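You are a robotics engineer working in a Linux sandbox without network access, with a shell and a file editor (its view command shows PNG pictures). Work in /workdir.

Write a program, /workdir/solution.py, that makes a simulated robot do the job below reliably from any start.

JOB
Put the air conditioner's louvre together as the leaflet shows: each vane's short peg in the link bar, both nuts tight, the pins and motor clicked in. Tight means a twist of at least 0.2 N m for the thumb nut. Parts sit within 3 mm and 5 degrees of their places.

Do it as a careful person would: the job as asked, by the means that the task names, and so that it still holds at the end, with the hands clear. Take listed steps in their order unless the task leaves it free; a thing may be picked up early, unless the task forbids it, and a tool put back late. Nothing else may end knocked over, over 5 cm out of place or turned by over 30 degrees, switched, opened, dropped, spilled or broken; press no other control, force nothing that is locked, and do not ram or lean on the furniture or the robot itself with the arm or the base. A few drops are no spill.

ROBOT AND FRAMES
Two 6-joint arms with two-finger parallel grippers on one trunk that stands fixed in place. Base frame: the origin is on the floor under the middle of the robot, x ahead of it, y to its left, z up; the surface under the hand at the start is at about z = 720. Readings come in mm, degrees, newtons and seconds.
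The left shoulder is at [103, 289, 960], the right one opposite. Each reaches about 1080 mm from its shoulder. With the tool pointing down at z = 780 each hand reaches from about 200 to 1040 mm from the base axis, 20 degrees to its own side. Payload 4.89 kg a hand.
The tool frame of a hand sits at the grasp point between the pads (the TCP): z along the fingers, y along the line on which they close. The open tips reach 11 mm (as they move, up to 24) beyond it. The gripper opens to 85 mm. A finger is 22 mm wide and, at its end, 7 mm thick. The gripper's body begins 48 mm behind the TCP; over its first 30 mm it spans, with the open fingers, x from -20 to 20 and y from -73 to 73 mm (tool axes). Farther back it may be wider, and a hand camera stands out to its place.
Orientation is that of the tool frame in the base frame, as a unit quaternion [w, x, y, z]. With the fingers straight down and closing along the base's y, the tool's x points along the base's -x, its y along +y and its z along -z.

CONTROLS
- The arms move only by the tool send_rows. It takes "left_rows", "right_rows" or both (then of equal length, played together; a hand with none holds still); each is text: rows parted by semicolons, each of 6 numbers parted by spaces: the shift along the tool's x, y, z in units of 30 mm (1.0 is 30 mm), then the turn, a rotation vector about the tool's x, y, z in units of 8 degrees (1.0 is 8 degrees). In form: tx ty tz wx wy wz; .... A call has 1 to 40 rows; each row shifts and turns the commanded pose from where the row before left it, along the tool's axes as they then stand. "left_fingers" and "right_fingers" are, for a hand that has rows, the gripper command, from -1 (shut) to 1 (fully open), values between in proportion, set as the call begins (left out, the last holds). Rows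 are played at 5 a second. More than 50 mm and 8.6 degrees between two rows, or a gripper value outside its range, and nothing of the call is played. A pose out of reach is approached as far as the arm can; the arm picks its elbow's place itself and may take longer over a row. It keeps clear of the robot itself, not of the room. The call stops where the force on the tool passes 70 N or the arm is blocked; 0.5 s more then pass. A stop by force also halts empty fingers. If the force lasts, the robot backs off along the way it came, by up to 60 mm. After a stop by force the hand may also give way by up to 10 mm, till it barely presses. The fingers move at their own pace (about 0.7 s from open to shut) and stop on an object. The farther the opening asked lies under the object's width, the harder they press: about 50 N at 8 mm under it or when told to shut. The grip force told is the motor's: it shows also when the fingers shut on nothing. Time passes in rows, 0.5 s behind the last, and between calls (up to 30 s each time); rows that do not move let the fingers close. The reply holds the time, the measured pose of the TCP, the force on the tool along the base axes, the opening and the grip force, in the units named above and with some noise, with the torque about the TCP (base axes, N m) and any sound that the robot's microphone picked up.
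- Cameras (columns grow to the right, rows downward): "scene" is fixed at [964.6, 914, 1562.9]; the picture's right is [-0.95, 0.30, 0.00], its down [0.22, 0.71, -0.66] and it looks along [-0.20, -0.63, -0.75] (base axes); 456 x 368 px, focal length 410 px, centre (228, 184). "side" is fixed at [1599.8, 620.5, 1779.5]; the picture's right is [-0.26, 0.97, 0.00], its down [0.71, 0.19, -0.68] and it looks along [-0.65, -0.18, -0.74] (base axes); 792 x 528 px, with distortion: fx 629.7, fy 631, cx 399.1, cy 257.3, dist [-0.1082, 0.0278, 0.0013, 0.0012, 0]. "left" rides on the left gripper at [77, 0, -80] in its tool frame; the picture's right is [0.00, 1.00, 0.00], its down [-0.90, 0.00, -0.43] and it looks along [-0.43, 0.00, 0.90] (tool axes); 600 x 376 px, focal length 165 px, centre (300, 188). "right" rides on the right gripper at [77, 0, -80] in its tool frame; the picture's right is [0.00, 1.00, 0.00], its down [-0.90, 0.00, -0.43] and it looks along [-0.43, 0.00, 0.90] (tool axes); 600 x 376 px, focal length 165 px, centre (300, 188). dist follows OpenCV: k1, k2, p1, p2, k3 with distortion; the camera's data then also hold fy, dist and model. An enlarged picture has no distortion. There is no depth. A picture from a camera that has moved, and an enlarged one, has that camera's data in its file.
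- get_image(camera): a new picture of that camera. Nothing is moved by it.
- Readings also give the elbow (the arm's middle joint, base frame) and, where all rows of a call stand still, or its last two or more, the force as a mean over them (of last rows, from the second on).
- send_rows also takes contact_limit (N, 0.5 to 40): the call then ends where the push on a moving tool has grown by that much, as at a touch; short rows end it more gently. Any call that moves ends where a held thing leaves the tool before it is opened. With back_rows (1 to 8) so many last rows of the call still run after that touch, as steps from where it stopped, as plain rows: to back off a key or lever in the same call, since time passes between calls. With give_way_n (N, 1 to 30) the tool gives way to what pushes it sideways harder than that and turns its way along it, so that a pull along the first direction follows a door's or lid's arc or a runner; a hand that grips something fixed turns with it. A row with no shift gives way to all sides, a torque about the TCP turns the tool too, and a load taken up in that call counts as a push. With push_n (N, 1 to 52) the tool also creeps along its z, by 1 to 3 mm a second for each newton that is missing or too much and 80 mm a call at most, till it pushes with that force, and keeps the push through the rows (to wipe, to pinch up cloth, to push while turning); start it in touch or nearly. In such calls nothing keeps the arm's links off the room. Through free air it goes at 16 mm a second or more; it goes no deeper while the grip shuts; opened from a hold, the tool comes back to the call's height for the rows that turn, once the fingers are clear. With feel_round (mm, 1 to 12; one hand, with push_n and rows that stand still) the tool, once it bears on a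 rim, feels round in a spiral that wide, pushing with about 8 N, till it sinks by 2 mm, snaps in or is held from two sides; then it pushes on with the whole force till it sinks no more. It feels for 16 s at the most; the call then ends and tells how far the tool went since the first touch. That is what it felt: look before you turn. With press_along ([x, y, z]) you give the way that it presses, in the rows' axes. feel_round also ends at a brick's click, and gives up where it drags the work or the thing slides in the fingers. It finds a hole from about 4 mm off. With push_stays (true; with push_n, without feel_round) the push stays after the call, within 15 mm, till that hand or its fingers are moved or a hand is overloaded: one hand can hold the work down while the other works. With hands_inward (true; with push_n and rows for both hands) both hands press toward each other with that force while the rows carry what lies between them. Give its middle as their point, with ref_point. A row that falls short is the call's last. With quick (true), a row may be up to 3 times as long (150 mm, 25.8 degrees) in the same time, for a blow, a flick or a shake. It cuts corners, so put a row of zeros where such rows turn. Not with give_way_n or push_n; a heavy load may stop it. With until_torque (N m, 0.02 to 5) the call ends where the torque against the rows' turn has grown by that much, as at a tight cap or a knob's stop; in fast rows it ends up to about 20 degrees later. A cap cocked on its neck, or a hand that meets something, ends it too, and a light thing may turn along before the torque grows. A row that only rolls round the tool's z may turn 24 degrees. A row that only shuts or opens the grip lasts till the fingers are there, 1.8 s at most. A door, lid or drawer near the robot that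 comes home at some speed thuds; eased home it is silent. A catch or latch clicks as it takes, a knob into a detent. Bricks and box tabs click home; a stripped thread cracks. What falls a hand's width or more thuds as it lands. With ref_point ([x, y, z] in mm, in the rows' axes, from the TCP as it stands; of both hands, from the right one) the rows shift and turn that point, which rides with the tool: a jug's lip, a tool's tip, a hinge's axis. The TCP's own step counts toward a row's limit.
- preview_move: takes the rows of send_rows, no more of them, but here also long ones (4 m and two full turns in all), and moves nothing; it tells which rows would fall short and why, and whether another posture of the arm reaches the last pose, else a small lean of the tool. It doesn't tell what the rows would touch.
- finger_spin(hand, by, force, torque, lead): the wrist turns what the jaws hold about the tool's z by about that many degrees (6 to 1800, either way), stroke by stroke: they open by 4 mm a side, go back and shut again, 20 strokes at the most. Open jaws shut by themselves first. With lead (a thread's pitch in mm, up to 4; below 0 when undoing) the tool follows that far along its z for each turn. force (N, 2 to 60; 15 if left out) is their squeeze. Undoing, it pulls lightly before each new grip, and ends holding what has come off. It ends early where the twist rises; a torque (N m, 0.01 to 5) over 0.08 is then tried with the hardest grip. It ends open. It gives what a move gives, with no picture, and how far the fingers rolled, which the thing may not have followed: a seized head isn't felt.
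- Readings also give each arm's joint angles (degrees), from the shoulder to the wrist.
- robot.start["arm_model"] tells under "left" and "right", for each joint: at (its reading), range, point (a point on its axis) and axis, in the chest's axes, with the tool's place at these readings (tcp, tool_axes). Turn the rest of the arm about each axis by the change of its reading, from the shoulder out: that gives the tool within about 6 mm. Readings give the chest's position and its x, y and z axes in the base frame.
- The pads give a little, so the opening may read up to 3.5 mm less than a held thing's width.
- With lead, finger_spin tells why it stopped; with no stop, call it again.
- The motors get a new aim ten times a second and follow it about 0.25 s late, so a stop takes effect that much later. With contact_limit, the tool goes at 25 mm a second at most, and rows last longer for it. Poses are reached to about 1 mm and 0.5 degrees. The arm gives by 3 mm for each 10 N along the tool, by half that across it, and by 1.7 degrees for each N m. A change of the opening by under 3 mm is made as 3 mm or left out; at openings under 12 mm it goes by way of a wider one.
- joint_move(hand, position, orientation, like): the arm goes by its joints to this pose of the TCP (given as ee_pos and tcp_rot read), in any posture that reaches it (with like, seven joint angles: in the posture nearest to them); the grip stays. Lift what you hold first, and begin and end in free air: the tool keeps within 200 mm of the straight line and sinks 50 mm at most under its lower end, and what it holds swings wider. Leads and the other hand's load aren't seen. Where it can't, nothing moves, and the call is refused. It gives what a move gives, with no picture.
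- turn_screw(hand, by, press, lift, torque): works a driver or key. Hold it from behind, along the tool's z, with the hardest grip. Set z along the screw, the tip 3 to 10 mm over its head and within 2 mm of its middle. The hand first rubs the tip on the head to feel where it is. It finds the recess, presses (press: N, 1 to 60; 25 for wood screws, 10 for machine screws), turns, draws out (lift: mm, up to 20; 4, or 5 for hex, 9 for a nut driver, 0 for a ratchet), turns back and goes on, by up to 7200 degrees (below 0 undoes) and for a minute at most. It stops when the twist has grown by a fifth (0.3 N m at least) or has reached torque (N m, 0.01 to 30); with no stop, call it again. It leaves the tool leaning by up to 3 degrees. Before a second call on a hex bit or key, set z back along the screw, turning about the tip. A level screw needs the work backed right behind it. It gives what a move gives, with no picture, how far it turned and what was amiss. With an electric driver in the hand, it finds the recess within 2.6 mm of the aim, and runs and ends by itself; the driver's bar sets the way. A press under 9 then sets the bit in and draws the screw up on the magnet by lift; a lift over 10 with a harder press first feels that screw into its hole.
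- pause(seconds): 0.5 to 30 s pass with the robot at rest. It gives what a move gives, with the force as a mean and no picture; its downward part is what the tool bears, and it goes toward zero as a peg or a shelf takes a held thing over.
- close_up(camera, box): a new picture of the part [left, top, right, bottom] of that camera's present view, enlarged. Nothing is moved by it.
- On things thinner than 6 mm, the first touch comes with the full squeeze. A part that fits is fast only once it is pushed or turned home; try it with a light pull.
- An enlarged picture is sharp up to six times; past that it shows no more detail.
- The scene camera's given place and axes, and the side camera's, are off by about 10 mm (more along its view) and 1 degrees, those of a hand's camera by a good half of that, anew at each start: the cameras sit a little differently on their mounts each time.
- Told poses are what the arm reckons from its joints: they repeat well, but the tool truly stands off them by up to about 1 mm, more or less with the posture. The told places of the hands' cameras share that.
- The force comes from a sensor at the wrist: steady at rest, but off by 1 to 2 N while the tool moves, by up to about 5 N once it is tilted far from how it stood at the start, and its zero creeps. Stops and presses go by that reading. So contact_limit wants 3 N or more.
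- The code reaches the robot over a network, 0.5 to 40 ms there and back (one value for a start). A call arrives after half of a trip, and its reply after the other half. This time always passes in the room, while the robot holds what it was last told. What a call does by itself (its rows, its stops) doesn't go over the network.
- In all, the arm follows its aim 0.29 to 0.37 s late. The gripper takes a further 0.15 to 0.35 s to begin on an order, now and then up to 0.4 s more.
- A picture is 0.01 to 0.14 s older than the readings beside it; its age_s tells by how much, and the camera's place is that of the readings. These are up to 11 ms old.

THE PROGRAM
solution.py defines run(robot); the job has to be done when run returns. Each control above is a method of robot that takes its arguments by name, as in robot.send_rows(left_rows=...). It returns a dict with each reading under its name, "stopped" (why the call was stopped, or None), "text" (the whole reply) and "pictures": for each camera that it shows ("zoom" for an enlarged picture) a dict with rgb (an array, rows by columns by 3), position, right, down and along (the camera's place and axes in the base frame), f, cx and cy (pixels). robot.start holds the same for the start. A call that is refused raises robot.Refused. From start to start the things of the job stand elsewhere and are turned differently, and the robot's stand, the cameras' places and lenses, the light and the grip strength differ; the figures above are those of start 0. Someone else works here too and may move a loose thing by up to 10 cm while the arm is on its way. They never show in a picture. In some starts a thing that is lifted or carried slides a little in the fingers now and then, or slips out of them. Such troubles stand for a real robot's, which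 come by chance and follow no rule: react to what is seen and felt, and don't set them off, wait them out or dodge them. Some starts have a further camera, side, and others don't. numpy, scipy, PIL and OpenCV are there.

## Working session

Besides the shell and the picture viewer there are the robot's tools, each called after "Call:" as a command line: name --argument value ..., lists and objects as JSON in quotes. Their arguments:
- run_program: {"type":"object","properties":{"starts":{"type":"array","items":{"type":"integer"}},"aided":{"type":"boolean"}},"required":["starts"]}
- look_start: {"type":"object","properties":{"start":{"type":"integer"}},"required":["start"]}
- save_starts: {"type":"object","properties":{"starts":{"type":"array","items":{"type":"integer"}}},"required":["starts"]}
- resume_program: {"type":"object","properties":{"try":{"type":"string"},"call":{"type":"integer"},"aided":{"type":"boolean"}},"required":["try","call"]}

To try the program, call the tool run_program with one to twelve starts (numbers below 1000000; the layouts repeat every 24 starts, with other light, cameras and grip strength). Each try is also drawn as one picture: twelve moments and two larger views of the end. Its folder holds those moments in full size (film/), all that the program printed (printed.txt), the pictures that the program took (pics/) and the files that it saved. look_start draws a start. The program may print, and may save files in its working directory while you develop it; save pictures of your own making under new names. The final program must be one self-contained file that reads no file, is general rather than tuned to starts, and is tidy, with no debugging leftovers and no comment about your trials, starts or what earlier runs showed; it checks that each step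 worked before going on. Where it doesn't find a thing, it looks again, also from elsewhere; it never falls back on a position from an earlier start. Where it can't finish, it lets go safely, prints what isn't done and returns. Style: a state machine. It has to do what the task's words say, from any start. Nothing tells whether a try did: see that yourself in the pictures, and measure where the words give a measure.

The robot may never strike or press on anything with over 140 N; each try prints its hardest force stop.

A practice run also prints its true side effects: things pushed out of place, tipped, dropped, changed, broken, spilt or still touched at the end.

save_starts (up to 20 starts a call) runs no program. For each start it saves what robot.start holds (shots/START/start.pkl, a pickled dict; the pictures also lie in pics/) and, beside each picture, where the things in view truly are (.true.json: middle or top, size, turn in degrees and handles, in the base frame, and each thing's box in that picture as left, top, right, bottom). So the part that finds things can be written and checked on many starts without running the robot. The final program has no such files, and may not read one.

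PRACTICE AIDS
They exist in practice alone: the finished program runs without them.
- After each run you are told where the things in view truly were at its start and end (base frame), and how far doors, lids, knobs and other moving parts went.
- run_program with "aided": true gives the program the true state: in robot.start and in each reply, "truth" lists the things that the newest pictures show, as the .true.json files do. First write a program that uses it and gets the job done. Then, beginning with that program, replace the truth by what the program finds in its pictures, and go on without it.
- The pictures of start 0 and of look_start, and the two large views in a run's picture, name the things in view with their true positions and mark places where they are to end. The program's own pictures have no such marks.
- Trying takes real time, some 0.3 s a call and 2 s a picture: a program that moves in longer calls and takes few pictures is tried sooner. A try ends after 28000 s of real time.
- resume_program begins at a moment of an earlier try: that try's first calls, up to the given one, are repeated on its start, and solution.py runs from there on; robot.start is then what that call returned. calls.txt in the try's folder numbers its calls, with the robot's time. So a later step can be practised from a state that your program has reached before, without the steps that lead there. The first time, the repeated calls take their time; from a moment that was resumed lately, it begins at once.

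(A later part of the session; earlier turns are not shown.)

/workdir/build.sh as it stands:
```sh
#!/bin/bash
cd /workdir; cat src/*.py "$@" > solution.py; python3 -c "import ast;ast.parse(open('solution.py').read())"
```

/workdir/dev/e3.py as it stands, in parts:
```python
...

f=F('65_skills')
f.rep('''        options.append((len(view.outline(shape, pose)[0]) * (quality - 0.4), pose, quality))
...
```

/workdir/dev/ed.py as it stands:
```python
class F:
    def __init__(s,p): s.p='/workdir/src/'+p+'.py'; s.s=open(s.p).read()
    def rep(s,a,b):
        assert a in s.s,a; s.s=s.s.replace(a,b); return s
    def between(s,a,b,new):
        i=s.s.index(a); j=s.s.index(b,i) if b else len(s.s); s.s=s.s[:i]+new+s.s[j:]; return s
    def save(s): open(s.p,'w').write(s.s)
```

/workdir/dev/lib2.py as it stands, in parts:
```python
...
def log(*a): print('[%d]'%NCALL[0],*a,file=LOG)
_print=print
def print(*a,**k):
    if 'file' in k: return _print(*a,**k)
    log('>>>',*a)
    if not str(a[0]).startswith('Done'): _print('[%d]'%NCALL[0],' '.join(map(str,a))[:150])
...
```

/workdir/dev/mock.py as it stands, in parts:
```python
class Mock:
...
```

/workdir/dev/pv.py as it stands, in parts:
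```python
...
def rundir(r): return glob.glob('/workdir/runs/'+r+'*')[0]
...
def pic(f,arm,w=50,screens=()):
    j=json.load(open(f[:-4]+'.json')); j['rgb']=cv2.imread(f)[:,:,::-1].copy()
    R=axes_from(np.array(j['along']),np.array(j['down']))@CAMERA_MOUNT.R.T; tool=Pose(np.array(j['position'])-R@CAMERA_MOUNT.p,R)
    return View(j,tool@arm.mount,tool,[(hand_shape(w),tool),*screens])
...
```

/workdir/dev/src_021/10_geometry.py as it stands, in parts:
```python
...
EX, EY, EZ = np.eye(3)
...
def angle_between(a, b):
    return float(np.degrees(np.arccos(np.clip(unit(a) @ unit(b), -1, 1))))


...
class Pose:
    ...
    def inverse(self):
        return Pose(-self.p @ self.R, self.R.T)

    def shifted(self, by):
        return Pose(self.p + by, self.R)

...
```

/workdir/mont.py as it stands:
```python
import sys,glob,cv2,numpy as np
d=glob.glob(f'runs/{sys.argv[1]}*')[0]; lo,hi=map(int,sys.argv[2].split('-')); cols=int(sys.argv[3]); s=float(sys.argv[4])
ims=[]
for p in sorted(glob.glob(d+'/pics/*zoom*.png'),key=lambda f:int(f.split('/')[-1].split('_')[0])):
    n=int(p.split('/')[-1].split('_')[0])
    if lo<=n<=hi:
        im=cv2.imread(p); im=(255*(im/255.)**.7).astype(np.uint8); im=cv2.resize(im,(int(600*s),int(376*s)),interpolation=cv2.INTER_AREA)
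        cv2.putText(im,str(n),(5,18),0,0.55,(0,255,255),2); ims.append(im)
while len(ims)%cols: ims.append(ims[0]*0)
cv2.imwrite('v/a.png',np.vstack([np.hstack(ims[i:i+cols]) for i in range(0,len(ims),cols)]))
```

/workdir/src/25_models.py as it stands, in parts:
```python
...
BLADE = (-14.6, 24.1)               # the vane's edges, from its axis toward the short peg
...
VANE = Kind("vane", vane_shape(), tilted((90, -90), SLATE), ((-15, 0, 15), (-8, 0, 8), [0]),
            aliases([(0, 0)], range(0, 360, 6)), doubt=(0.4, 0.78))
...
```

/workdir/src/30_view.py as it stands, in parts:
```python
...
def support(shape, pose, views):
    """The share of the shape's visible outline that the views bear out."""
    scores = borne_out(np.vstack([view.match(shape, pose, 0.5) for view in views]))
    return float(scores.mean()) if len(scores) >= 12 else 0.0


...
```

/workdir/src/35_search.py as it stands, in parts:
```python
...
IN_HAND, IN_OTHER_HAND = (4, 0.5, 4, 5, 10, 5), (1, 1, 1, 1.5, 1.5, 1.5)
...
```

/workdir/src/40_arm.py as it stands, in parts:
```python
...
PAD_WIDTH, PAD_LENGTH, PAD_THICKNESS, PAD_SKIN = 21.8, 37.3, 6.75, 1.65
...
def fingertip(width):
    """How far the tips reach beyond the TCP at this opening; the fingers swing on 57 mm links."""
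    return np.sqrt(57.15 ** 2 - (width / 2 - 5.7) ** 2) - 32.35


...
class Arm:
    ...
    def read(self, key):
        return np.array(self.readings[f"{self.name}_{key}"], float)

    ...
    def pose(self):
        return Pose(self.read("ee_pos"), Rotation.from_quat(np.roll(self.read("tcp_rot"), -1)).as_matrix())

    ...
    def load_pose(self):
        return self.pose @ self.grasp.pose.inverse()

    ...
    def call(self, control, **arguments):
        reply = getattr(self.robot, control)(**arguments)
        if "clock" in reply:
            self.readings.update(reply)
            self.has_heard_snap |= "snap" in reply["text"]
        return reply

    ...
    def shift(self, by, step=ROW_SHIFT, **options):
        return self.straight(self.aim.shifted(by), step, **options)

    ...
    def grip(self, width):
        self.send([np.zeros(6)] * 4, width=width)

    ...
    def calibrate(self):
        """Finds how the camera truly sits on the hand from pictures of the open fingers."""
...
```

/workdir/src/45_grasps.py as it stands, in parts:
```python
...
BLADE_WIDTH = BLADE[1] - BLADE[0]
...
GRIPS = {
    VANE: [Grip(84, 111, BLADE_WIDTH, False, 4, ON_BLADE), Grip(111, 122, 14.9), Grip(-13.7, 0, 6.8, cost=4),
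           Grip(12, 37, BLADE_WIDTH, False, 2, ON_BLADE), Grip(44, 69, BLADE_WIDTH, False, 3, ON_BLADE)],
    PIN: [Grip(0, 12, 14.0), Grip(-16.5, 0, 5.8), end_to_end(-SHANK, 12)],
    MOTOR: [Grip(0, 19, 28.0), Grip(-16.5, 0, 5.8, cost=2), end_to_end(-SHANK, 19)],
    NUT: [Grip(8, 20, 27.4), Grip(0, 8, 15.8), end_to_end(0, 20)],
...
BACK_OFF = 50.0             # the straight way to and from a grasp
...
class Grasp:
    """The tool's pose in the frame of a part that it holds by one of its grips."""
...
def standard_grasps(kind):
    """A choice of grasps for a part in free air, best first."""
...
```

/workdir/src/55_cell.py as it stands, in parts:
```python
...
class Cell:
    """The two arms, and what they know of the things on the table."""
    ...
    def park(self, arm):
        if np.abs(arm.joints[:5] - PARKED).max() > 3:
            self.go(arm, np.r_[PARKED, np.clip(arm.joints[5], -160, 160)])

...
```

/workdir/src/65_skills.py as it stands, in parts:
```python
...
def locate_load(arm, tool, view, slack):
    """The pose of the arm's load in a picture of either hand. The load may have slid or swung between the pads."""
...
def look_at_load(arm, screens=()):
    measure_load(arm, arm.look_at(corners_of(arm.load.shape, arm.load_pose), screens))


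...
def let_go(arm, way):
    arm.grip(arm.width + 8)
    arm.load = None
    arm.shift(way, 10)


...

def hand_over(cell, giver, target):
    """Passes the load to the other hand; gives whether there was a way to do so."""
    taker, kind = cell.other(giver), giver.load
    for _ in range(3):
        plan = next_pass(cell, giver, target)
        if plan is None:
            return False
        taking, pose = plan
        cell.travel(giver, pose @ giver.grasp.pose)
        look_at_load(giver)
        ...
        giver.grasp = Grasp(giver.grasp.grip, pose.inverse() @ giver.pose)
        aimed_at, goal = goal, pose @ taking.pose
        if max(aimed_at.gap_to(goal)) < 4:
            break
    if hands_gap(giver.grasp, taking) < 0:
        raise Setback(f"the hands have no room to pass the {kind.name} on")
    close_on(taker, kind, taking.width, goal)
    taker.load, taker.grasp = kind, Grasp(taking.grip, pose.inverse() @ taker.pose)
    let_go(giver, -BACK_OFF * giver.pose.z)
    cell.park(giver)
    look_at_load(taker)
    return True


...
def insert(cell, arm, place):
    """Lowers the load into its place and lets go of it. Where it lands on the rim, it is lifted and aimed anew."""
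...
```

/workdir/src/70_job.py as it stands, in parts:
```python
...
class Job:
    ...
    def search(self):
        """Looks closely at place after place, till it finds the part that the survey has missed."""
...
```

View /workdir/v/a.png

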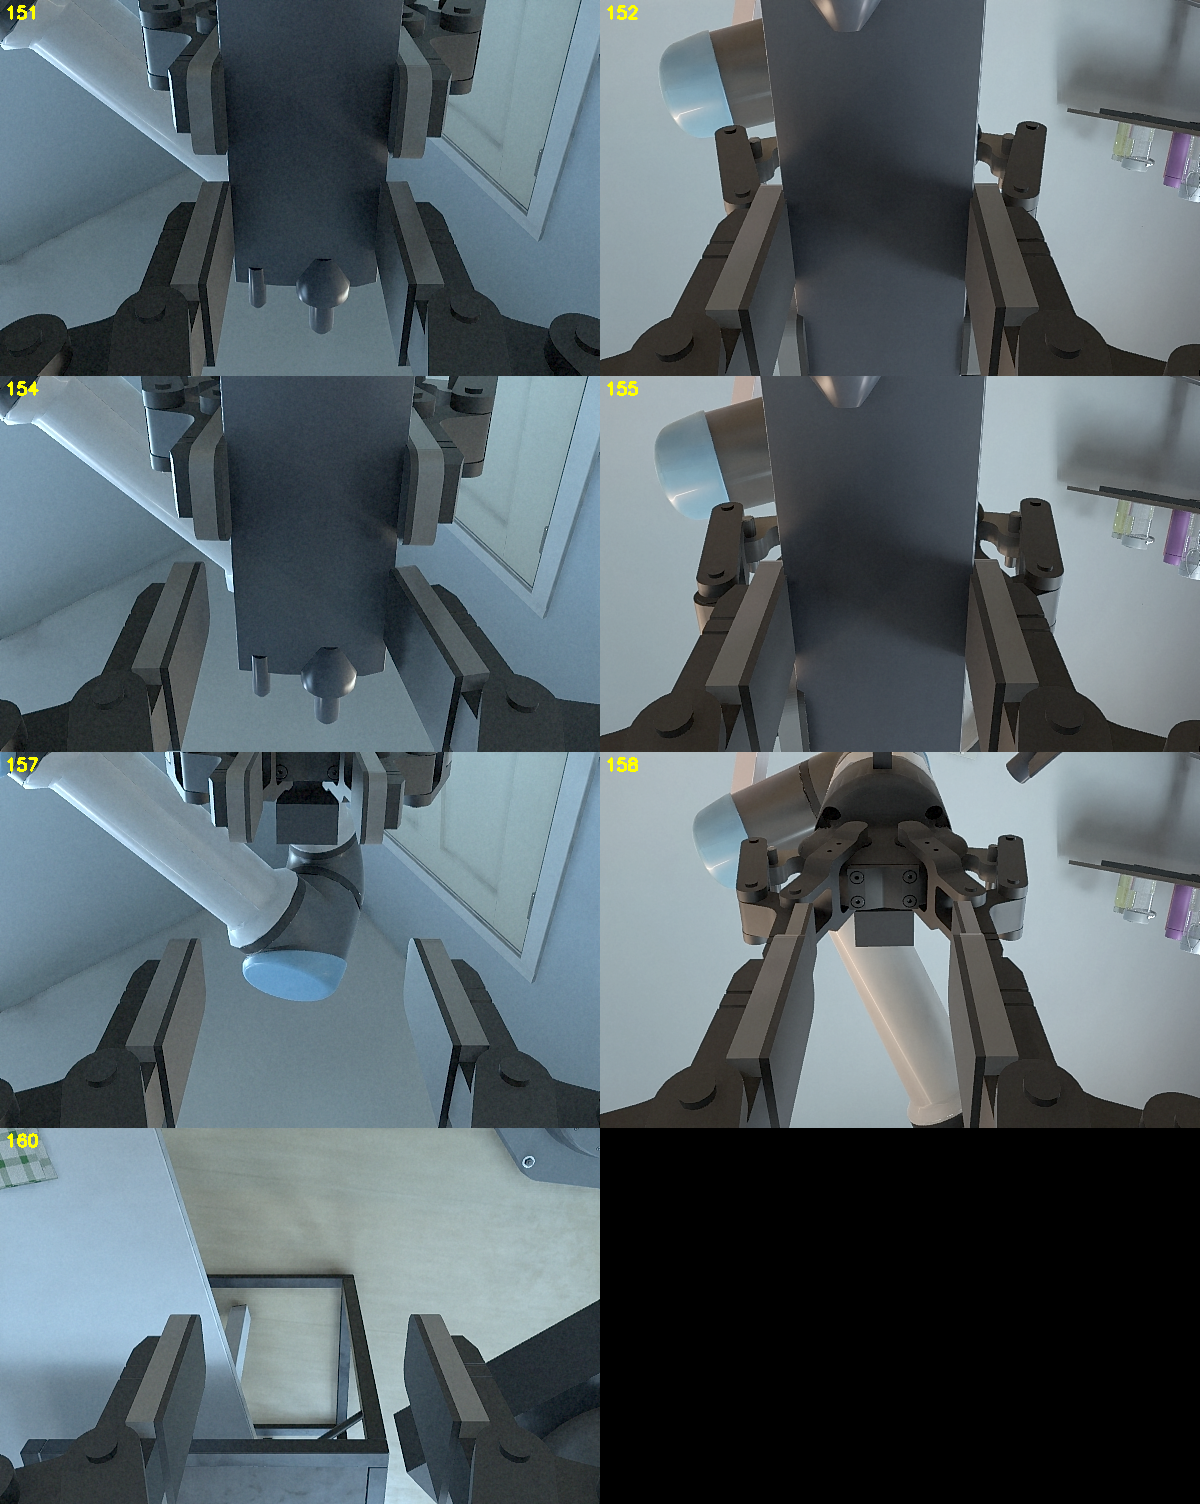

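```bash
cd /workdir && cat > dev/x.py <<'E'
def run(robot):
    c=Cell(robot); L,R=c.arms
    def shot(tag):
        r=L.call('close_up',camera='left',box=[200,150,400,275])
        _print(tag,'L',L.pose.p,'w%.1f'%L.width,L.read('ft_force')@L.pose.R,'R w%.1f'%R.width,R.read('ft_force')@L.pose.R,L.read('wrist_torque')@L.pose.R)
    shot('gripped')
    L.grip(46); shot('opened')
    x=L.pose.x
    for i in range(8):
        s=L.shift(-5*x,2.5); shot('slid %d'%(5*i+5))
        if s: _print(s); break
    _print(L.shift(-50*L.pose.z,10)); shot('back')
E
./build.sh dev/lib2.py dev/x.py
```

```text
(no output)
```

Call:
resume_program --try "036_start247" --call 125

```text
start 247: the program ran to its end; ended at 355 s after 21 calls; force stops 0; side effects: louvre vane3 is still touched; picture: runs/039_start247/film.png
truly, at the start (base frame, mm): louvre frame middle [783.0, 204.0, 805.0], turned 109.0 degrees; link bar middle [525.0, -15.0, 748.0], turned -46.0 degrees; louvre vane middle [1011.0, 542.0, 733.0], turned -135.0 degrees; louvre vane middle [991.0, 387.0, 734.0], turned 19.0 degrees; louvre vane middle [857.0, 422.0, 738.0], turned 32.0 degrees; louvre vane middle [808.0, 432.0, 733.0], turned -135.0 degrees; louvre vane middle [875.0, 361.0, 730.0], turned -148.0 degrees; louvre vane middle [940.0, 572.0, 733.0], turned 45.0 degrees; louvre vane middle [1082.0, 444.0, 733.0], turned 45.0 degrees; top rail middle [572.0, 30.0, 741.0], turned -46.0 degrees; thumb nut middle [331.0, -5.0, 734.0], turned -93.0 degrees; thumb nut middle [359.0, -75.0, 730.0], turned -128.0 degrees; pivot pin middle [378.0, -25.0, 731.0], turned 77.0 degrees; pivot pin middle [553.0, -87.0, 731.0], turned 69.0 degrees; pivot pin middle [414.0, -46.0, 731.0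], turned -89.0 degrees; pivot pin middle [417.0, 116.0, 733.0], turned 122.0 degrees
truly, at the end (base frame, mm): louvre frame middle [783.0, 204.0, 805.0], turned 109.0 degrees; link bar middle [767.0, 199.0, 748.0], turned 109.0 degrees; louvre vane middle [1011.0, 542.0, 733.0], turned -135.0 degrees; louvre vane middle [991.0, 387.0, 734.0], turned 19.0 degrees; louvre vane middle [812.0, 106.0, 797.0], turned 110.0 degrees; louvre vane middle [444.0, -53.0, 907.0], turned -101.0 degrees; louvre vane middle [875.0, 361.0, 730.0], turned -148.0 degrees; louvre vane middle [940.0, 572.0, 733.0], turned 45.0 degrees; louvre vane middle [1082.0, 444.0, 733.0], turned 45.0 degrees; top rail middle [572.0, 30.0, 741.0], turned -46.0 degrees; thumb nut middle [331.0, -5.0, 734.0], turned -93.0 degrees; thumb nut middle [359.0, -75.0, 730.0], turned -128.0 degrees; pivot pin middle [378.0, -25.0, 731.0], turned 77.0 degrees; pivot pin middle [553.0, -87.0, 731.0], turned 69.0 degrees; pivot pin middle [414.0, -46.0, 731.0], turned -89.0 degrees; pivot pin middle [417.0, 116.0, 733.0], turned 122.0 degrees
gripped L [448.5 -29.7 917.1] w36.8 [0.38 3.7  2.92] R w38.8 [ 0.95  0.91 -0.26] [ 0.69 -0.05 -0.03]
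opened L [447.8 -31.1 917.5] w46.8 [2.2  4.09 7.35] R w38.8 [ 0.44  1.64 -4.42] [ 1.12 -0.3  -0.17]
slid 5 L [447.4 -30.  919.6] w46.8 [10.01  2.77  8.36] R w38.8 [-6.73  1.87 -5.64] [ 1.04 -0.16 -0.16]
slid 10 L [447.3 -29.6 922.3] w46.8 [18.53  2.91  9.09] R w38.8 [-14.98   1.69  -6.14] [ 1.1  -0.02 -0.16]
slid 15 L [446.5 -28.2 925.3] w46.8 [25.84  1.92  9.58] R w38.8 [-23.03   2.49  -7.25] [ 1.07  0.07 -0.44]
slid 20 L [446.3 -27.4 928.1] w46.8 [31.2   1.37  9.52] R w39.2 [-27.94   2.56  -6.76] [ 1.03  0.1  -0.66]
slid 25 L [446.5 -24.7 932.3] w46.8 [31.63  1.7   5.86] R w39.2 [-28.15   2.77  -3.58] [ 0.99  0.24 -0.69]
slid 30 L [446.4 -21.6 937. ] w46.8 [30.58  1.17  6.27] R w38.8 [-26.89   2.78  -2.76] [ 0.84  0.23 -0.69]
slid 35 L [446.2 -16.2 949.9] w46.8 [2.03 4.61 4.31] R w38.8 [ 1.14 -0.1  -0.68] [ 0.86 -0.25 -0.1 ]
slid 40 L [446.2 -13.9 954.6] w46.8 [1.59 4.63 3.7 ] R w38.8 [ 1.08 -0.41 -0.67] [ 0.86 -0.19 -0.11]
None
back L [463.4  29.6 937.5] w46.8 [1.35 4.18 4.18] R w38.8 [ 1.26 -0.18 -0.6 ] [ 0.78 -0.15 -0.09]
```

```bash
cd /workdir && cat dev/pv.py | head -40; python3 - <<'E'
import glob,re,collections,numpy as np
rows=[]
for d in sorted(glob.glob('runs/0[123]*/log.txt')):
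    L=open(d).read().split('\n')
    for i,l in enumerate(L):
        m=re.search(r'^\[(\d+)\] == (carry|fit) step (\d+) t\d+ (left|right) grip([034]) slant (\d+) tips \[(.*?)\]',l)
        if m and int(m[3]) in range(1,8) and m[2]=='carry':
            w=None
            for k in L[i-1:max(i-12,0):-1]:
                mm=re.search(r'\] %s send_r .* w(\S+)'%m[4][0],k)
                if mm: w=float(mm[1]); break
            if w: rows.append((d[5:17],int(m[1]),int(m[5]),int(m[6]),[float(x) for x in m[7].split()],w))
print(len(rows))
for r in rows:
    if 34<r[5]<38.1: print(r)
for g in (0,3,4):
    print(g,sorted(collections.Counter(round(abs(r[4][0])) for r in rows if r[2]==g and 50<r[3]<130 and r[5]>38.1).items()))
E
```

```text
# rebuild views and cells from a run's folder
exec(open('/workdir/dev/world.py').read())
KINDS={k.name:k for k in (PARTS_TRAY,VANE_TRAY)+PARTS}
def rundir(r): return glob.glob('/workdir/runs/'+r+'*')[0]
def job_from(path,n=0):
    j=Job(Mock(n)); c=j.cell; d=pickle.load(open(path,'rb')); K={**KINDS,'frame':frame_after(d['steps'])}; T=lambda L:[Thing(K[a],Pose(p,R),s) for a,p,R,s in L]
    c.frame=(T(d['frame'])+[None])[0]; c.trays=T(d['trays']); c.parts=T(d['parts']); c.steps_done=d['steps']; c.surveys=d['surveys']; c.shifts=d['shift'] if isinstance(d['shift'],dict) else {'frame':d['shift']}; c.tried=[Pose(*p) for p in d['tried']]
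    if c.trays: c.surroundings[1:]=[(BACKGROUND,c.far_side())]
    j.__dict__.update(d['job'])
    for a,(m,l,w) in zip(c.arms,d['arms']):
        a.mount=Pose(*m); a.asked=w; a.is_calibrated=True
        if l: a.load=KINDS[l[0]]; a.grasp=Grasp(GRIPS[a.load][l[1]],Pose(l[2],l[3]))
    return j
def pic(f,arm,w=50,screens=()):
    j=json.load(open(f[:-4]+'.json')); j['rgb']=cv2.imread(f)[:,:,::-1].copy()
    R=axes_from(np.array(j['along']),np.array(j['down']))@CAMERA_MOUNT.R.T; tool=Pose(np.array(j['position'])-R@CAMERA_MOUNT.p,R)
    return View(j,tool@arm.mount,tool,[(hand_shape(w),tool),*screens])
def show(T):
    for t in T: print('  ',t.kind.name,t.middle,'tilt %d'%angle_between(t.pose.z,EZ),'%.2f'%t.support)
def zooms(r):
    """call number -> picture file"""
    calls=[int(l.split()[0]) for l in open(r+'/calls.txt') if 'close_up' in l]
    fs=sorted(glob.glob(r+'/pics/*_zoom.png'),key=lambda f:int(f.split('/')[-1].split('_')[0]))
    return dict(zip(calls[len(calls)-len(fs):],fs))
441
('029_start107', 116, 3, 132, [-7.8, 3.1, 32.8], 38.0)
0 [(3, 1), (4, 3), (8, 1)]
3 [(1, 1), (2, 1), (3, 5), (4, 9), (5, 5), (6, 2), (7, 6), (8, 1)]
4 [(1, 1), (2, 1), (3, 1), (4, 1), (5, 3), (6, 3), (7, 1), (8, 3), (9, 3), (10, 3), (12, 1)]
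```

```bash
cd /workdir && ./build.sh && cat > t.py <<'E'
exec(open('dev/pv.py').read())
c=Cell(Mock(7)); L=c.arms[0]; r=rundir('036_start247')
it=iter(['002','003'])
L.take_picture=lambda box,screens=(): pic(f'{r}/pics/{next(it)}_zoom.png',L,85)
L.calibrate(); print(L.is_calibrated)
for n in (139,143):
    v=pic(f'{r}/pics/{n}_zoom.png',L,37); best=[]
    for g in standard_grasps(VANE):
        if g.grip is GRIPS[VANE][3] and 60<angle_between(g.pose.z,-EZ)<120:
            L.load,L.grasp=VANE,g
            try: p=locate_load(L,v.tool,v,IN_HAND)
            except Setback: continue
            G=Grasp(g.grip,p.inverse()@v.tool); best.append((support(VANE.shape,p,[v]),G))
    q,G=max(best,key=lambda o:o[0]); T=G.pose.inverse()
    print(n,q,G.tips,angle_between(G.pose.z,-EZ),'edges in tool',[T([0,y,z]) for y in BLADE for z in (G.tips[2]-11,G.tips[2]+11)],fingertip(37))
E
python3 t.py; grep -l "w36\.[3-7]" runs/0[23]*/log.txt >/dev/null; python3 - <<'E'
import glob,re
for d in sorted(glob.glob('/workdir/runs/0[23]*/log.txt')):
    L=open(d).read().split('\n')
    for i,l in enumerate(L):
        m=re.search(r"\{'fingers': -0.23\} .* w(\S+)",l)
        if m and 34<float(m[1])<38.2: print(d[14:26],l[:100]); print('     ',*[k[:110] for k in L[i+1:i+14] if '==' in k or 'Setb' in k],sep='\n     ')
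E
```

```text
True
139 0.899282844146534 [ 1.46  5.14 25.21] 89.62798788938771 edges in tool [array([-11.16,  19.57,  20.88]), array([10.84, 19.73, 20.74]), array([-10.87, -19.09,  22.6 ]), array([ 11.13, -18.93,  22.46])] 23.348137311762947
143 0.838538320021479 [ 1.27  5.24 25.3 ] 89.61415611400425 edges in tool [array([-11.12,  19.73,  21.37]), array([10.88, 19.85, 21.22]), array([-10.9 , -18.95,  22.5 ]), array([ 11.1 , -18.83,  22.35])] 23.348137311762947
029_start107 [112] r send_r 4 {'fingers': -0.23} [505.6 -74.9 873.3] w38.0 F [ 0.6  2.6 -2.9]  
     
     [116] == carry step 2 t270 right grip3 slant 132 tips [-7.8  3.1 32.8]
030_start115 [167] r send_r 4 {'fingers': -0.23} [514.5 -35.1 809.6] w37.1 F [ 0.8  0.9 -0.8] STOP row 4 (right h
     
     [171] >>> Setback: the vane is not in the right hand as it should be
     [171] == recover step 3 t397 right grip3 slant 135 tips [-6.8  4.6 32.5]
     [171] == survey step 3 t397
```

```bash
cd /workdir && python3 - <<'E'
import sys; sys.path.insert(0,'dev')
from ed import F
f=F('65_skills')
f.rep('''def hand_over(cell, giver, target):
''','''def slide_off(giver, taker):
    """Frees a pad in which the blade's edge has jammed, by sliding it along the edge till it is past the blade."""
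    own, other = giver.grasp.tips[2], taker.grasp.tips[2]
    end = -PAD_WIDTH / 2 - 5 if own < other else GRIPS[VANE][0].high + PAD_WIDTH / 2 + 7
    giver.grip(BLADE_WIDTH + 7)
    giver.shift((end - own) * giver.load_pose.z, 2)


def hand_over(cell, giver, target):
''')
f.rep('''    let_go(giver, -BACK_OFF * giver.pose.z)
    cell.park(giver)
''','''    if giver.grasp.width == BLADE_WIDTH and giver.width < BLADE_WIDTH - 1:
        slide_off(giver, taker)
    let_go(giver, -BACK_OFF * giver.pose.z)
    cell.park(giver)
''')
f.save()
E
cat > dev/x.py <<'E'
def run(robot):
    c=Cell(robot); L,R=c.arms; L.asked=R.asked=32.7
    def shot(tag):
        r=R.call('close_up',camera='right',box=[150,100,450,288])
        _print(tag,'L',L.pose.p,'w%.1f'%L.width,L.read('ft_force')@L.pose.R,'R w%.1f'%R.width,R.read('ft_force')@L.pose.R)
    gs=[g for g in standard_grasps(VANE) if g.grip is GRIPS[VANE][3] and 80<angle_between(g.pose.z,-EZ)<100 and g.pose.x[2]>0 and g.pose.y[1]<0]
    L.load,L.grasp=VANE,Grasp(gs[0].grip,gs[0].pose.shifted(-7.5*gs[0].pose.z))
    R.load,R.grasp=VANE,Grasp(GRIPS[VANE][4],L.load_pose.inverse()@R.pose)
    _print(L.grasp.tips,R.grasp.tips); shot('gripped')
    giver,taker=L,R
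    if giver.grasp.width == BLADE_WIDTH and giver.width < BLADE_WIDTH - 1:
        slide_off(giver, taker)
    shot('slid')
    let_go(giver, -BACK_OFF * giver.pose.z)
    c.park(giver); shot('parked')
    look_at_load(R); _print(R.grasp.tips,angle_between(R.grasp.pose.z,-EZ))
E
./build.sh dev/lib2.py dev/x.py; awk 'length>120' src/*.py
```

```text
(no output)
```

Call:
resume_program --try "036_start247" --call 125

```text
start 247: the program crashed; ended at 359 s after 9 calls; force stops 0; side effects: louvre vane3 is still touched; picture: runs/040_start247/film.png
truly, at the start (base frame, mm): louvre frame middle [783.0, 204.0, 805.0], turned 109.0 degrees; link bar middle [525.0, -15.0, 748.0], turned -46.0 degrees; louvre vane middle [1011.0, 542.0, 733.0], turned -135.0 degrees; louvre vane middle [991.0, 387.0, 734.0], turned 19.0 degrees; louvre vane middle [857.0, 422.0, 738.0], turned 32.0 degrees; louvre vane middle [808.0, 432.0, 733.0], turned -135.0 degrees; louvre vane middle [875.0, 361.0, 730.0], turned -148.0 degrees; louvre vane middle [940.0, 572.0, 733.0], turned 45.0 degrees; louvre vane middle [1082.0, 444.0, 733.0], turned 45.0 degrees; top rail middle [572.0, 30.0, 741.0], turned -46.0 degrees; thumb nut middle [331.0, -5.0, 734.0], turned -93.0 degrees; thumb nut middle [359.0, -75.0, 730.0], turned -128.0 degrees; pivot pin middle [378.0, -25.0, 731.0], turned 77.0 degrees; pivot pin middle [553.0, -87.0, 731.0], turned 69.0 degrees; pivot pin middle [414.0, -46.0, 731.0], turned -89.0 degrees; pivot pin middle [417.0, 116.0, 733.0], turned 122.0 degrees
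truly, at the end (base frame, mm): louvre frame middle [783.0, 204.0, 805.0], turned 109.0 degrees; link bar middle [767.0, 199.0, 748.0], turned 109.0 degrees; louvre vane middle [1011.0, 542.0, 733.0], turned -135.0 degrees; louvre vane middle [991.0, 387.0, 734.0], turned 19.0 degrees; louvre vane middle [812.0, 106.0, 797.0], turned 110.0 degrees; louvre vane middle [443.0, -52.0, 912.0], turned -95.0 degrees; louvre vane middle [875.0, 361.0, 730.0], turned -148.0 degrees; louvre vane middle [940.0, 572.0, 733.0], turned 45.0 degrees; louvre vane middle [1082.0, 444.0, 733.0], turned 45.0 degrees; top rail middle [572.0, 30.0, 741.0], turned -46.0 degrees; thumb nut middle [331.0, -5.0, 734.0], turned -93.0 degrees; thumb nut middle [359.0, -75.0, 730.0], turned -128.0 degrees; pivot pin middle [378.0, -25.0, 731.0], turned 77.0 degrees; pivot pin middle [553.0, -87.0, 731.0], turned 69.0 degrees; pivot pin middle [414.0, -46.0, 731.0], turned -89.0 degrees; pivot pin middle [417.0, 116.0, 733.0], turned 122.0 degrees
[ 1.5   4.75 24.5 ] [-10.43   3.36  56.54]
gripped L [448.5 -29.7 917.1] w36.8 [0.38 3.7  2.92] R w38.8 [ 0.95  0.91 -0.26]
slid L [446.7 -14.7 954.2] w46.0 [1.62 3.76 3.63] R w38.4 [ 1.11 -0.48 -0.55]
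parked L [417.  458.2 998. ] w54.0 [ 0.09 -0.41 -0.1 ] R w38.0 [-0.07 -0.67  1.4 ]
Traceback (most recent call last):
  File "solution.py", line 2704, in run
    look_at_load(R); _print(R.grasp.tips,angle_between(R.grasp.pose.z,-EZ))
    ~~~~~~~~~~~~^^^
  File "solution.py", line 1960, in look_at_load
    measure_load(arm, arm.look_at(corners_of(arm.load.shape, arm.load_pose), screens))
    ~~~~~~~~~~~~^^^^^^^^^^^^^^^^^^^^^^^^^^^^^^^^^^^^^^^^^^^^^^^^^^^^^^^^^^^^^^^^^^^^^^
  File "solution.py", line 1956, in measure_load
    arm.grasp = Grasp(arm.grasp.grip, locate_load(arm, view.tool, view, IN_HAND).inverse() @ view.tool)
                                      ~~~~~~~~~~~^^^^^^^^^^^^^^^^^^^^^^^^^^^^^^^
  File "solution.py", line 1948, in locate_load
    raise Setback(f"the {arm.load.name} is not seen in the {arm.name} hand")
<run_path>.Setback: the vane is not seen in the right hand
```

View /workdir/v/last_036.png

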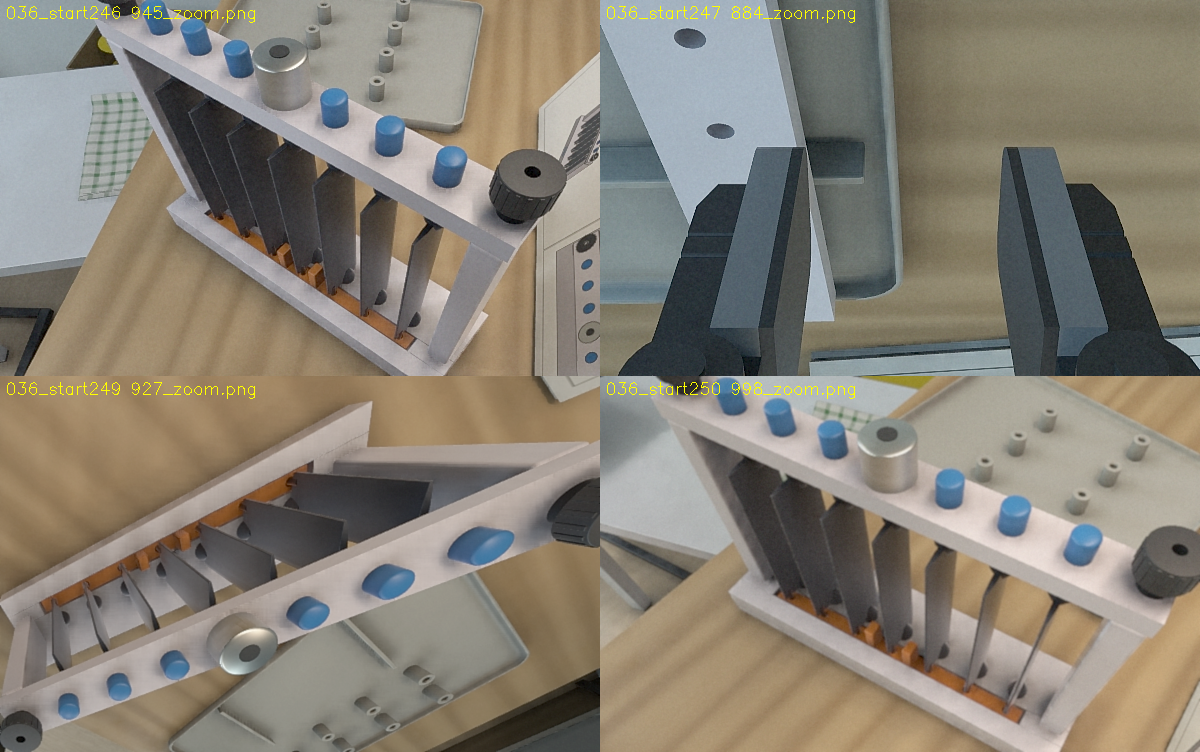

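```bash
cd /workdir && ./build.sh && awk 'length>120' solution.py | wc -l && python3 -c "import solution" && wc solution.py && md5sum solution.py final_v1.py && diff final_v1.py solution.py; python3 mont.py 040_start247 0-9999 2 1
```

```text
0
  2583  16045 128221 solution.py
71855f57500e3f1a10c0cb55ac5889f3  solution.py
4ac826d38ceef4111a81233570b73c25  final_v1.py
2070a2071,2078
> def slide_off(giver, taker):
>     """Frees a pad in which the blade's edge has jammed, by sliding it along the edge till it is past the blade."""
>     own, other = giver.grasp.tips[2], taker.grasp.tips[2]
>     end = -PAD_WIDTH / 2 - 5 if own < other else GRIPS[VANE][0].high + PAD_WIDTH / 2 + 7
>     giver.grip(BLADE_WIDTH + 7)
>     giver.shift((end - own) * giver.load_pose.z, 2)
> 
> 
2097a2106,2107
>     if giver.grasp.width == BLADE_WIDTH and giver.width < BLADE_WIDTH - 1:
>         slide_off(giver, taker)
```

View /workdir/v/a.png

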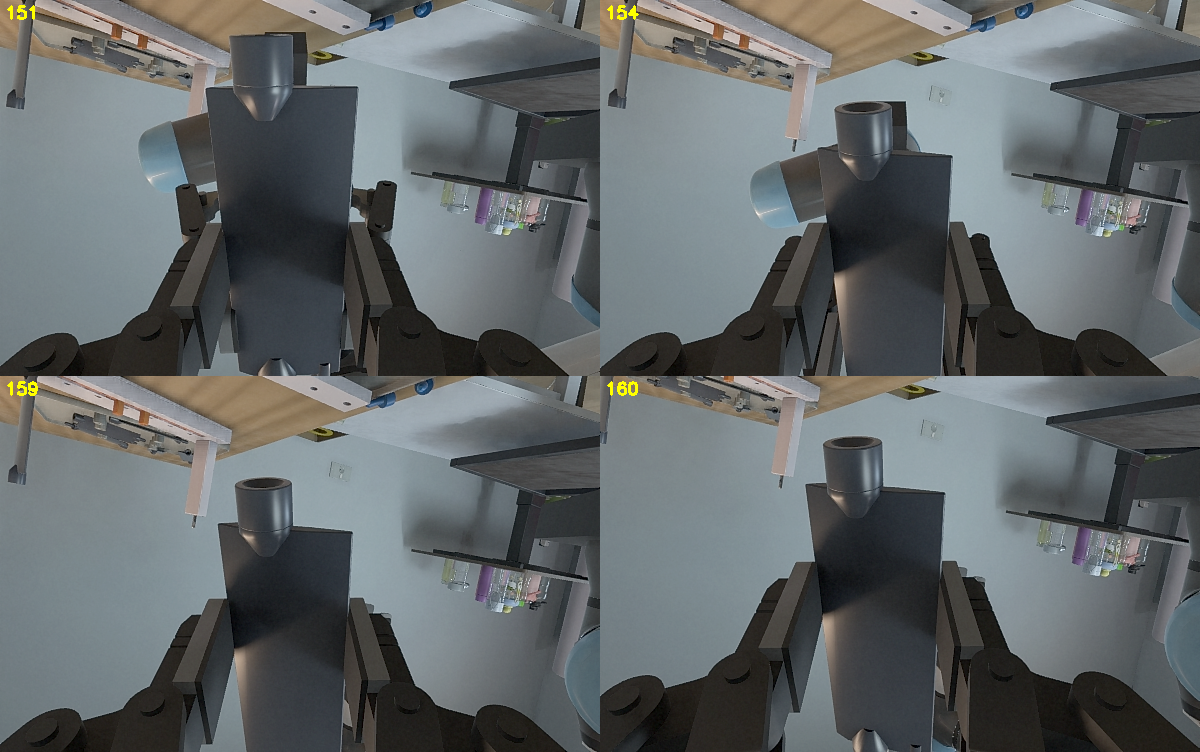

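```bash
cd /workdir && sed -n 2020,2150p solution.py
```

```text
    raise Setback("not all the vanes are seen in their places")


# ---------------------------------------------------------------- picking up, passing on and moving aside

SQUEEZE = {VANE: 6, LINK: 6}        # by how much the opening asked is too small, where not by the most
HARD_SQUEEZE = 10
STILL = [np.zeros(6)]


def close_on(arm, kind, width, goal):
    """Goes the last of the way to a grasp, stopping at a touch, and shuts the fingers; backs off if that fails."""
    opening = arm.asked
    arm.arrive(goal.shifted(-24 * goal.z))
    left = arm.feel_toward(goal, 2.5)
    if left < 3.5:
        if left:
            arm.shift(-1.0 * goal.z)
        arm.grip(width - SQUEEZE.get(kind, HARD_SQUEEZE))
        if -3.5 < arm.width - width < 2.5:
            return
        arm.grip(opening)
    arm.shift(-BACK_OFF * goal.z, 12)
    raise Setback(f"the fingers did not get {'hold of' if left < 3.5 else 'down to'} the {kind.name}")


def let_go(arm, way):
    arm.grip(arm.width + 8)
    arm.load = None
    arm.shift(way, 10)


def pick_up(cell, pick):
    thing, arm, grasp = pick.thing, pick.arm, pick.grasp
    goal = thing.pose @ grasp.pose
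    cell.tried.append(goal)
    cell.travel(arm, goal.shifted(-BACK_OFF * goal.z), pick.opening)
    view = arm.look_at(corners_of(*thing.body), cell.bodies(without=thing))
    pose, quality = fit(thing.kind.shape, thing.pose, [view], FINE[1:], (1, 1, 0.4, 2, 2, 2), Pose(goal.p))
    if quality < 0.6 * thing.support:
        raise Setback(f"the {thing.kind.name} is no longer where it was seen")
    close_on(arm, thing.kind, grasp.width, goal.shifted(pose(grasp.tips) - thing.pose(grasp.tips)))
    cell.parts.remove(thing)
    arm.load, arm.grasp = thing.kind, Grasp(grasp.grip, pose.inverse() @ arm.pose)
    if arm.shift(20 * EZ, 5, contact_limit=20) or arm.shift(way_up(cell, arm), 20):
        cell.parts.append(thing)
        let_go(arm, -BACK_OFF * goal.z)
        raise Setback(f"the {thing.kind.name} did not come up")
    look_at_load(arm)


def slide_off(giver, taker):
    """Frees a pad in which the blade's edge has jammed, by sliding it along the edge till it is past the blade."""
    own, other = giver.grasp.tips[2], taker.grasp.tips[2]
    end = -PAD_WIDTH / 2 - 5 if own < other else GRIPS[VANE][0].high + PAD_WIDTH / 2 + 7
    giver.grip(BLADE_WIDTH + 7)
    giver.shift((end - own) * giver.load_pose.z, 2)


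def hand_over(cell, giver, target):
    """Passes the load to the other hand; gives whether there was a way to do so."""
    taker, kind = cell.other(giver), giver.load
    for _ in range(3):
        plan = next_pass(cell, giver, target)
        if plan is None:
            return False
        taking, pose = plan
        cell.travel(giver, pose @ giver.grasp.pose)
        look_at_load(giver)
        goal = giver.load_pose @ taking.pose
        if hands_gap(giver.grasp, taking) > 1 and taker.reaches(goal, -BACK_OFF * goal.z):
            break
    else:
        raise Setback(f"the {kind.name} does not keep its place in the {giver.name} hand")
    for _ in range(2):
        cell.travel(taker, goal.shifted(-BACK_OFF * goal.z), taking.width + 2 * MARGINS[0])
        view = taker.look_at(corners_of(kind.shape, giver.load_pose, 10), [(giver.hand, giver.pose)])
        pose = locate_load(giver, giver.pose, view, IN_OTHER_HAND)
        giver.grasp = Grasp(giver.grasp.grip, pose.inverse() @ giver.pose)
        aimed_at, goal = goal, pose @ taking.pose
        if max(aimed_at.gap_to(goal)) < 4:
            break
    if hands_gap(giver.grasp, taking) < 0:
        raise Setback(f"the hands have no room to pass the {kind.name} on")
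    close_on(taker, kind, taking.width, goal)
    taker.load, taker.grasp = kind, Grasp(taking.grip, pose.inverse() @ taker.pose)
    if giver.grasp.width == BLADE_WIDTH and giver.width < BLADE_WIDTH - 1:
        slide_off(giver, taker)
    let_go(giver, -BACK_OFF * giver.pose.z)
    cell.park(giver)
    look_at_load(taker)
    return True


def lay_down(cell, arm):
    if not arm.load:
        return
    goal = resting_place(cell, arm)
    cell.travel(arm, goal.shifted(BACK_OFF * EZ))
    arm.feel_toward(goal.shifted(-1.5 * EZ), 4)
    cell.parts.append(Thing(arm.load, arm.load_pose))
    let_go(arm, BACK_OFF * EZ)


def drag(cell, arm, pose, shift):
    """Sets the fingertips on a thing and drags it along."""
    cell.tried.append(pose.shifted(shift))
    cell.travel(arm, pose.shifted(BACK_OFF * EZ), STRADDLE)
    arm.arrive(pose.shifted(12 * EZ))
    if arm.feel_toward(pose.shifted(-8 * EZ), 1.0):
        arm.shift(-1.7 * EZ, 0.5)
        arm.shift(shift, 2.5, contact_limit=15)
    arm.shift(4 * EZ, 1)
    arm.grip(STRADDLE + 7)      # in case that it has wedged itself between the fingers
    arm.shift(BACK_OFF * EZ, 15)


def slide(cell, thing, shift):
    """Takes the frame by a post, or the vane tray by a socket, and slides it over the table."""
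    arm, width, grasp = best_handle(cell, thing, shift)
    riders = [part for part in cell.parts if thing.kind is VANE_TRAY and is_over(thing, part.middle)]

    def look():
        view = arm.look_at(thing.pose(grasp.p + grid((-80, 80), (-80, 80), (-120, 20))), cell.bodies(without=thing))
        if thing is cell.frame:
            measure_frame(cell, view, Pose(grasp.p))
        else:
            remeasure(thing, [view])

    cell.tried.append(thing.pose @ grasp)
    cell.travel(arm, (thing.pose @ grasp).shifted(70 * EZ), width + 2 * MARGINS[0])
```

```bash
cd /workdir && grep -n "def look_at_load" -B32 -A50 solution.py; grep -n "def recover" -A60 solution.py
```

```text
1927-
1928-
1929-# ---------------------------------------------------------------- measuring at close range
1930-
1931-def corners_of(shape, pose, margin=6):
1932-    """Points that a picture has to take in to show the whole body."""
1933-    balls = placed(evenly(shape.balls, 60), pose)
1934-    return (balls[:, None, :3] + (balls[:, 3:, None] + margin) * np.vstack([np.eye(3), -np.eye(3)])).reshape(-1, 3)
1935-
1936-
1937-def check_hold(arm):
1938-    if not -3.5 < arm.width - arm.grasp.width < 2.5:
1939-        raise Setback(f"the {arm.load.name} is not in the {arm.name} hand as it should be")
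1940-
1941-
1942-def locate_load(arm, tool, view, slack):
1943-    """The pose of the arm's load in a picture of either hand. The load may have slid or swung between the pads."""
1944-    pose, quality = track(arm.load.shape, tool @ arm.grasp.pose.inverse(), [view], slack, tool.shifted(18 * tool.z),
1945-                          [turn(EY, pitch) for pitch in np.arange(-40, 41, 2.5)],
1946-                          grid(np.arange(-12, 12.1, 1), [0], np.arange(-6, 12.1, 1)))
1947-    if quality < DOUBTFUL:
1948-        raise Setback(f"the {arm.load.name} is not seen in the {arm.name} hand")
1949-    return pose
1950-
1951-
1952-def measure_load(arm, view):
1953-    """Finds from a picture of the hand's own camera how the load sits in the fingers, unless these hide it."""
1954-    check_hold(arm)
1955-    if samples_seen(arm.load.shape, arm.load_pose, [view]) >= 20:
1956-        arm.grasp = Grasp(arm.grasp.grip, locate_load(arm, view.tool, view, IN_HAND).inverse() @ view.tool)
1957-
1958-
1959:def look_at_load(arm, screens=()):
1960-    measure_load(arm, arm.look_at(corners_of(arm.load.shape, arm.load_pose), screens))
1961-
1962-
1963-def measure_frame(cell, view, place):
1964-    """Renews the frame's pose from what the picture shows round that place in it; gives whether it shows enough."""
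1965-    frame = cell.frame
1966-    if samples_seen(*frame.body, [view]) < 25:
1967-        return False
1968-    turns = [turn(EZ, yaw) for yaw in range(-8, 9)]
1969-    pose, quality = track(*frame.body, [view], ON_TABLE, frame.pose @ place, turns, NUDGES)
1970-    if quality < DOUBTFUL + 0.1 or likeliest(frame.kind, pose, [view], 50) is not pose:
1971-        cell.is_frame_lost = True
1972-        raise Setback("the frame is not where it was")
1973-    level = TABLE + BASE_HEIGHT + np.clip(pose.p[2] - TABLE - BASE_HEIGHT, -1.8, 1.2)
1974-    frame.pose = Pose([*pose.p[:2], level], turn(EZ, bearing(pose.x)))
1975-    return True
1976-
1977-
1978-def measure_fitted(cell, kind, place):
1979-    """Looks at the part at that place, if need be from several sides; gives its pose from the place, or None."""
1980-    middle, view = (cell.frame.pose @ place)(kind.shape.bounds[0]), None
1981-    arm = min(cell.arms, key=lambda arm: np.linalg.norm(arm.pose.p - middle))
1982-    for margin in (35, 45, 60):
1983-        if view or np.linalg.norm(arm.pose.p - middle) > 150:
1984-            arm = cell.nearest_arm(middle)
1985-            cell.travel(arm, cell.vantage(arm, middle, 200 + kind.shape.bounds[1], view))
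1986-        target = cell.frame.pose @ place
1987-        view = arm.look_at(corners_of(kind.shape, target, margin), [(kind.shape, target)])
1988-        if not measure_frame(cell, view, place):
1989-            continue
1990-        target, view.screens[1:] = cell.frame.pose @ place, cell.screens()
1991-        rises = np.outer(np.arange(0, 11, 0.5), EZ)
1992-        pose, quality = track(kind.shape, target, [view], IN_FRAME, target, [np.eye(3)], rises)
1993-        if quality > DOUBTFUL:
1994-            return target.inverse() @ likeliest(kind, pose, [view], 15)
1995-    return None
1996-
1997-
1998-def measure_swings(cell):
1999-    """By how many degrees each of the fitted vanes has swung from its place, seen from behind the frame.
2000-
2001-    A vane is measured only from aslant, since its thickness misleads when it is seen edge-on."""
2002-    swings = {x: [] for x in HOLES}
2003-    for along in (-0.5, 0.5, -0.4, 0.4, -0.6, 0.6, -0.3, 0.3):
2004-        unseen = [x for x in HOLES if not swings[x]]
2005-        middle = cell.frame.pose([unseen[len(unseen) // 2], BLADE[1], 70])
2006-        arm = cell.nearest_arm(middle)
2007-        cell.travel(arm, cell.vantage(arm, middle, 250, side=cell.frame.pose.R @ [along, 0.6, 1]))
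2008-        view = arm.look_at(cell.frame.pose(grid((-130, 130), (-20, 40), (0, RAIL_TOP))))
2009-        measure_frame(cell, view, Pose())
2525:    def recover(self):
2526-        """Gets both hands clear, and goes on with what is still in them."""
2527-        cell = self.cell
2528-        for arm in sorted(cell.arms, key=lambda arm: bool(arm.load)):
2529-            if arm.load and not arm.is_holding:
2530-                arm.load, self.last_seen = None, arm.load_pose.p
2531-            back_out(cell, arm)
2532-        if not cell.frame:
2533-            return self.calibrate
2534-        is_routine = self.troubles % 3 > 0
2535-        if cell.is_frame_lost and is_routine:
2536-            cell.find_frame()
2537-        if self.holder:
2538-            self.inserted, self.fumbles = False, self.fumbles + 1
2539-            return self.carry
2540-        is_known = (cell.steps_done == len(LEAFLET) or self.inserted
2541-                    or len(cell.all_of(self.step[0])) == cell.missing(self.step[0]))
2542-        return self.plan if is_known and is_routine else self.survey
2543-
2544-    def review(self):
2545-        """Measures whether the vanes have stayed straight while the other parts went in."""
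2546-        swings = measure_swings(self.cell)
2547-        self.askew = [x for x in swings if abs(swings[x]) > STRAIGHT]
2548-        if self.askew:
2549-            return self.straighten
2550-        return self.put_back if self.cell.displaced() else self.finish
2551-
2552-    def straighten(self):
2553-        self.troubles += 3
2554-        for x in self.askew:
2555-            straighten(self.cell, Pose([x, 0, 0]))
2556-        return self.review
2557-
2558-    def put_back(self):
2559-        self.troubles += 1
2560-        put_back(self.cell)
2561-        return self.review
2562-
2563-    def finish(self):
2564-        for arm in self.cell.arms:
2565-            self.cell.park(arm)
2566-        print("The louvre is together.")
2567-
2568-    def give_up(self):
2569-        """Puts down what is held and back what was slid, gets the hands clear and tells what is left to do."""
2570-        cell = self.cell
2571-        actions = [*itertools.product((back_out, lay_down), cell.arms), (put_back,),
2572-                   *((Cell.park, arm) for arm in cell.arms)]
2573-        for action, *arguments in actions:
2574-            try:
2575-                action(cell, *arguments)
2576-            except (Setback, self.robot.Refused) as trouble:
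2577-                print(f"Setback: {trouble}")
2578-        left = [kind.name for kind, _ in LEAFLET[cell.steps_done:]] or ["setting the vanes straight"]
2579-        print("Not done:", ", ".join(left + [f"putting back the {thing.kind.name}" for thing in cell.displaced()]))
2580-
2581-
2582-def run(robot):
2583-    Job(robot).run()
```

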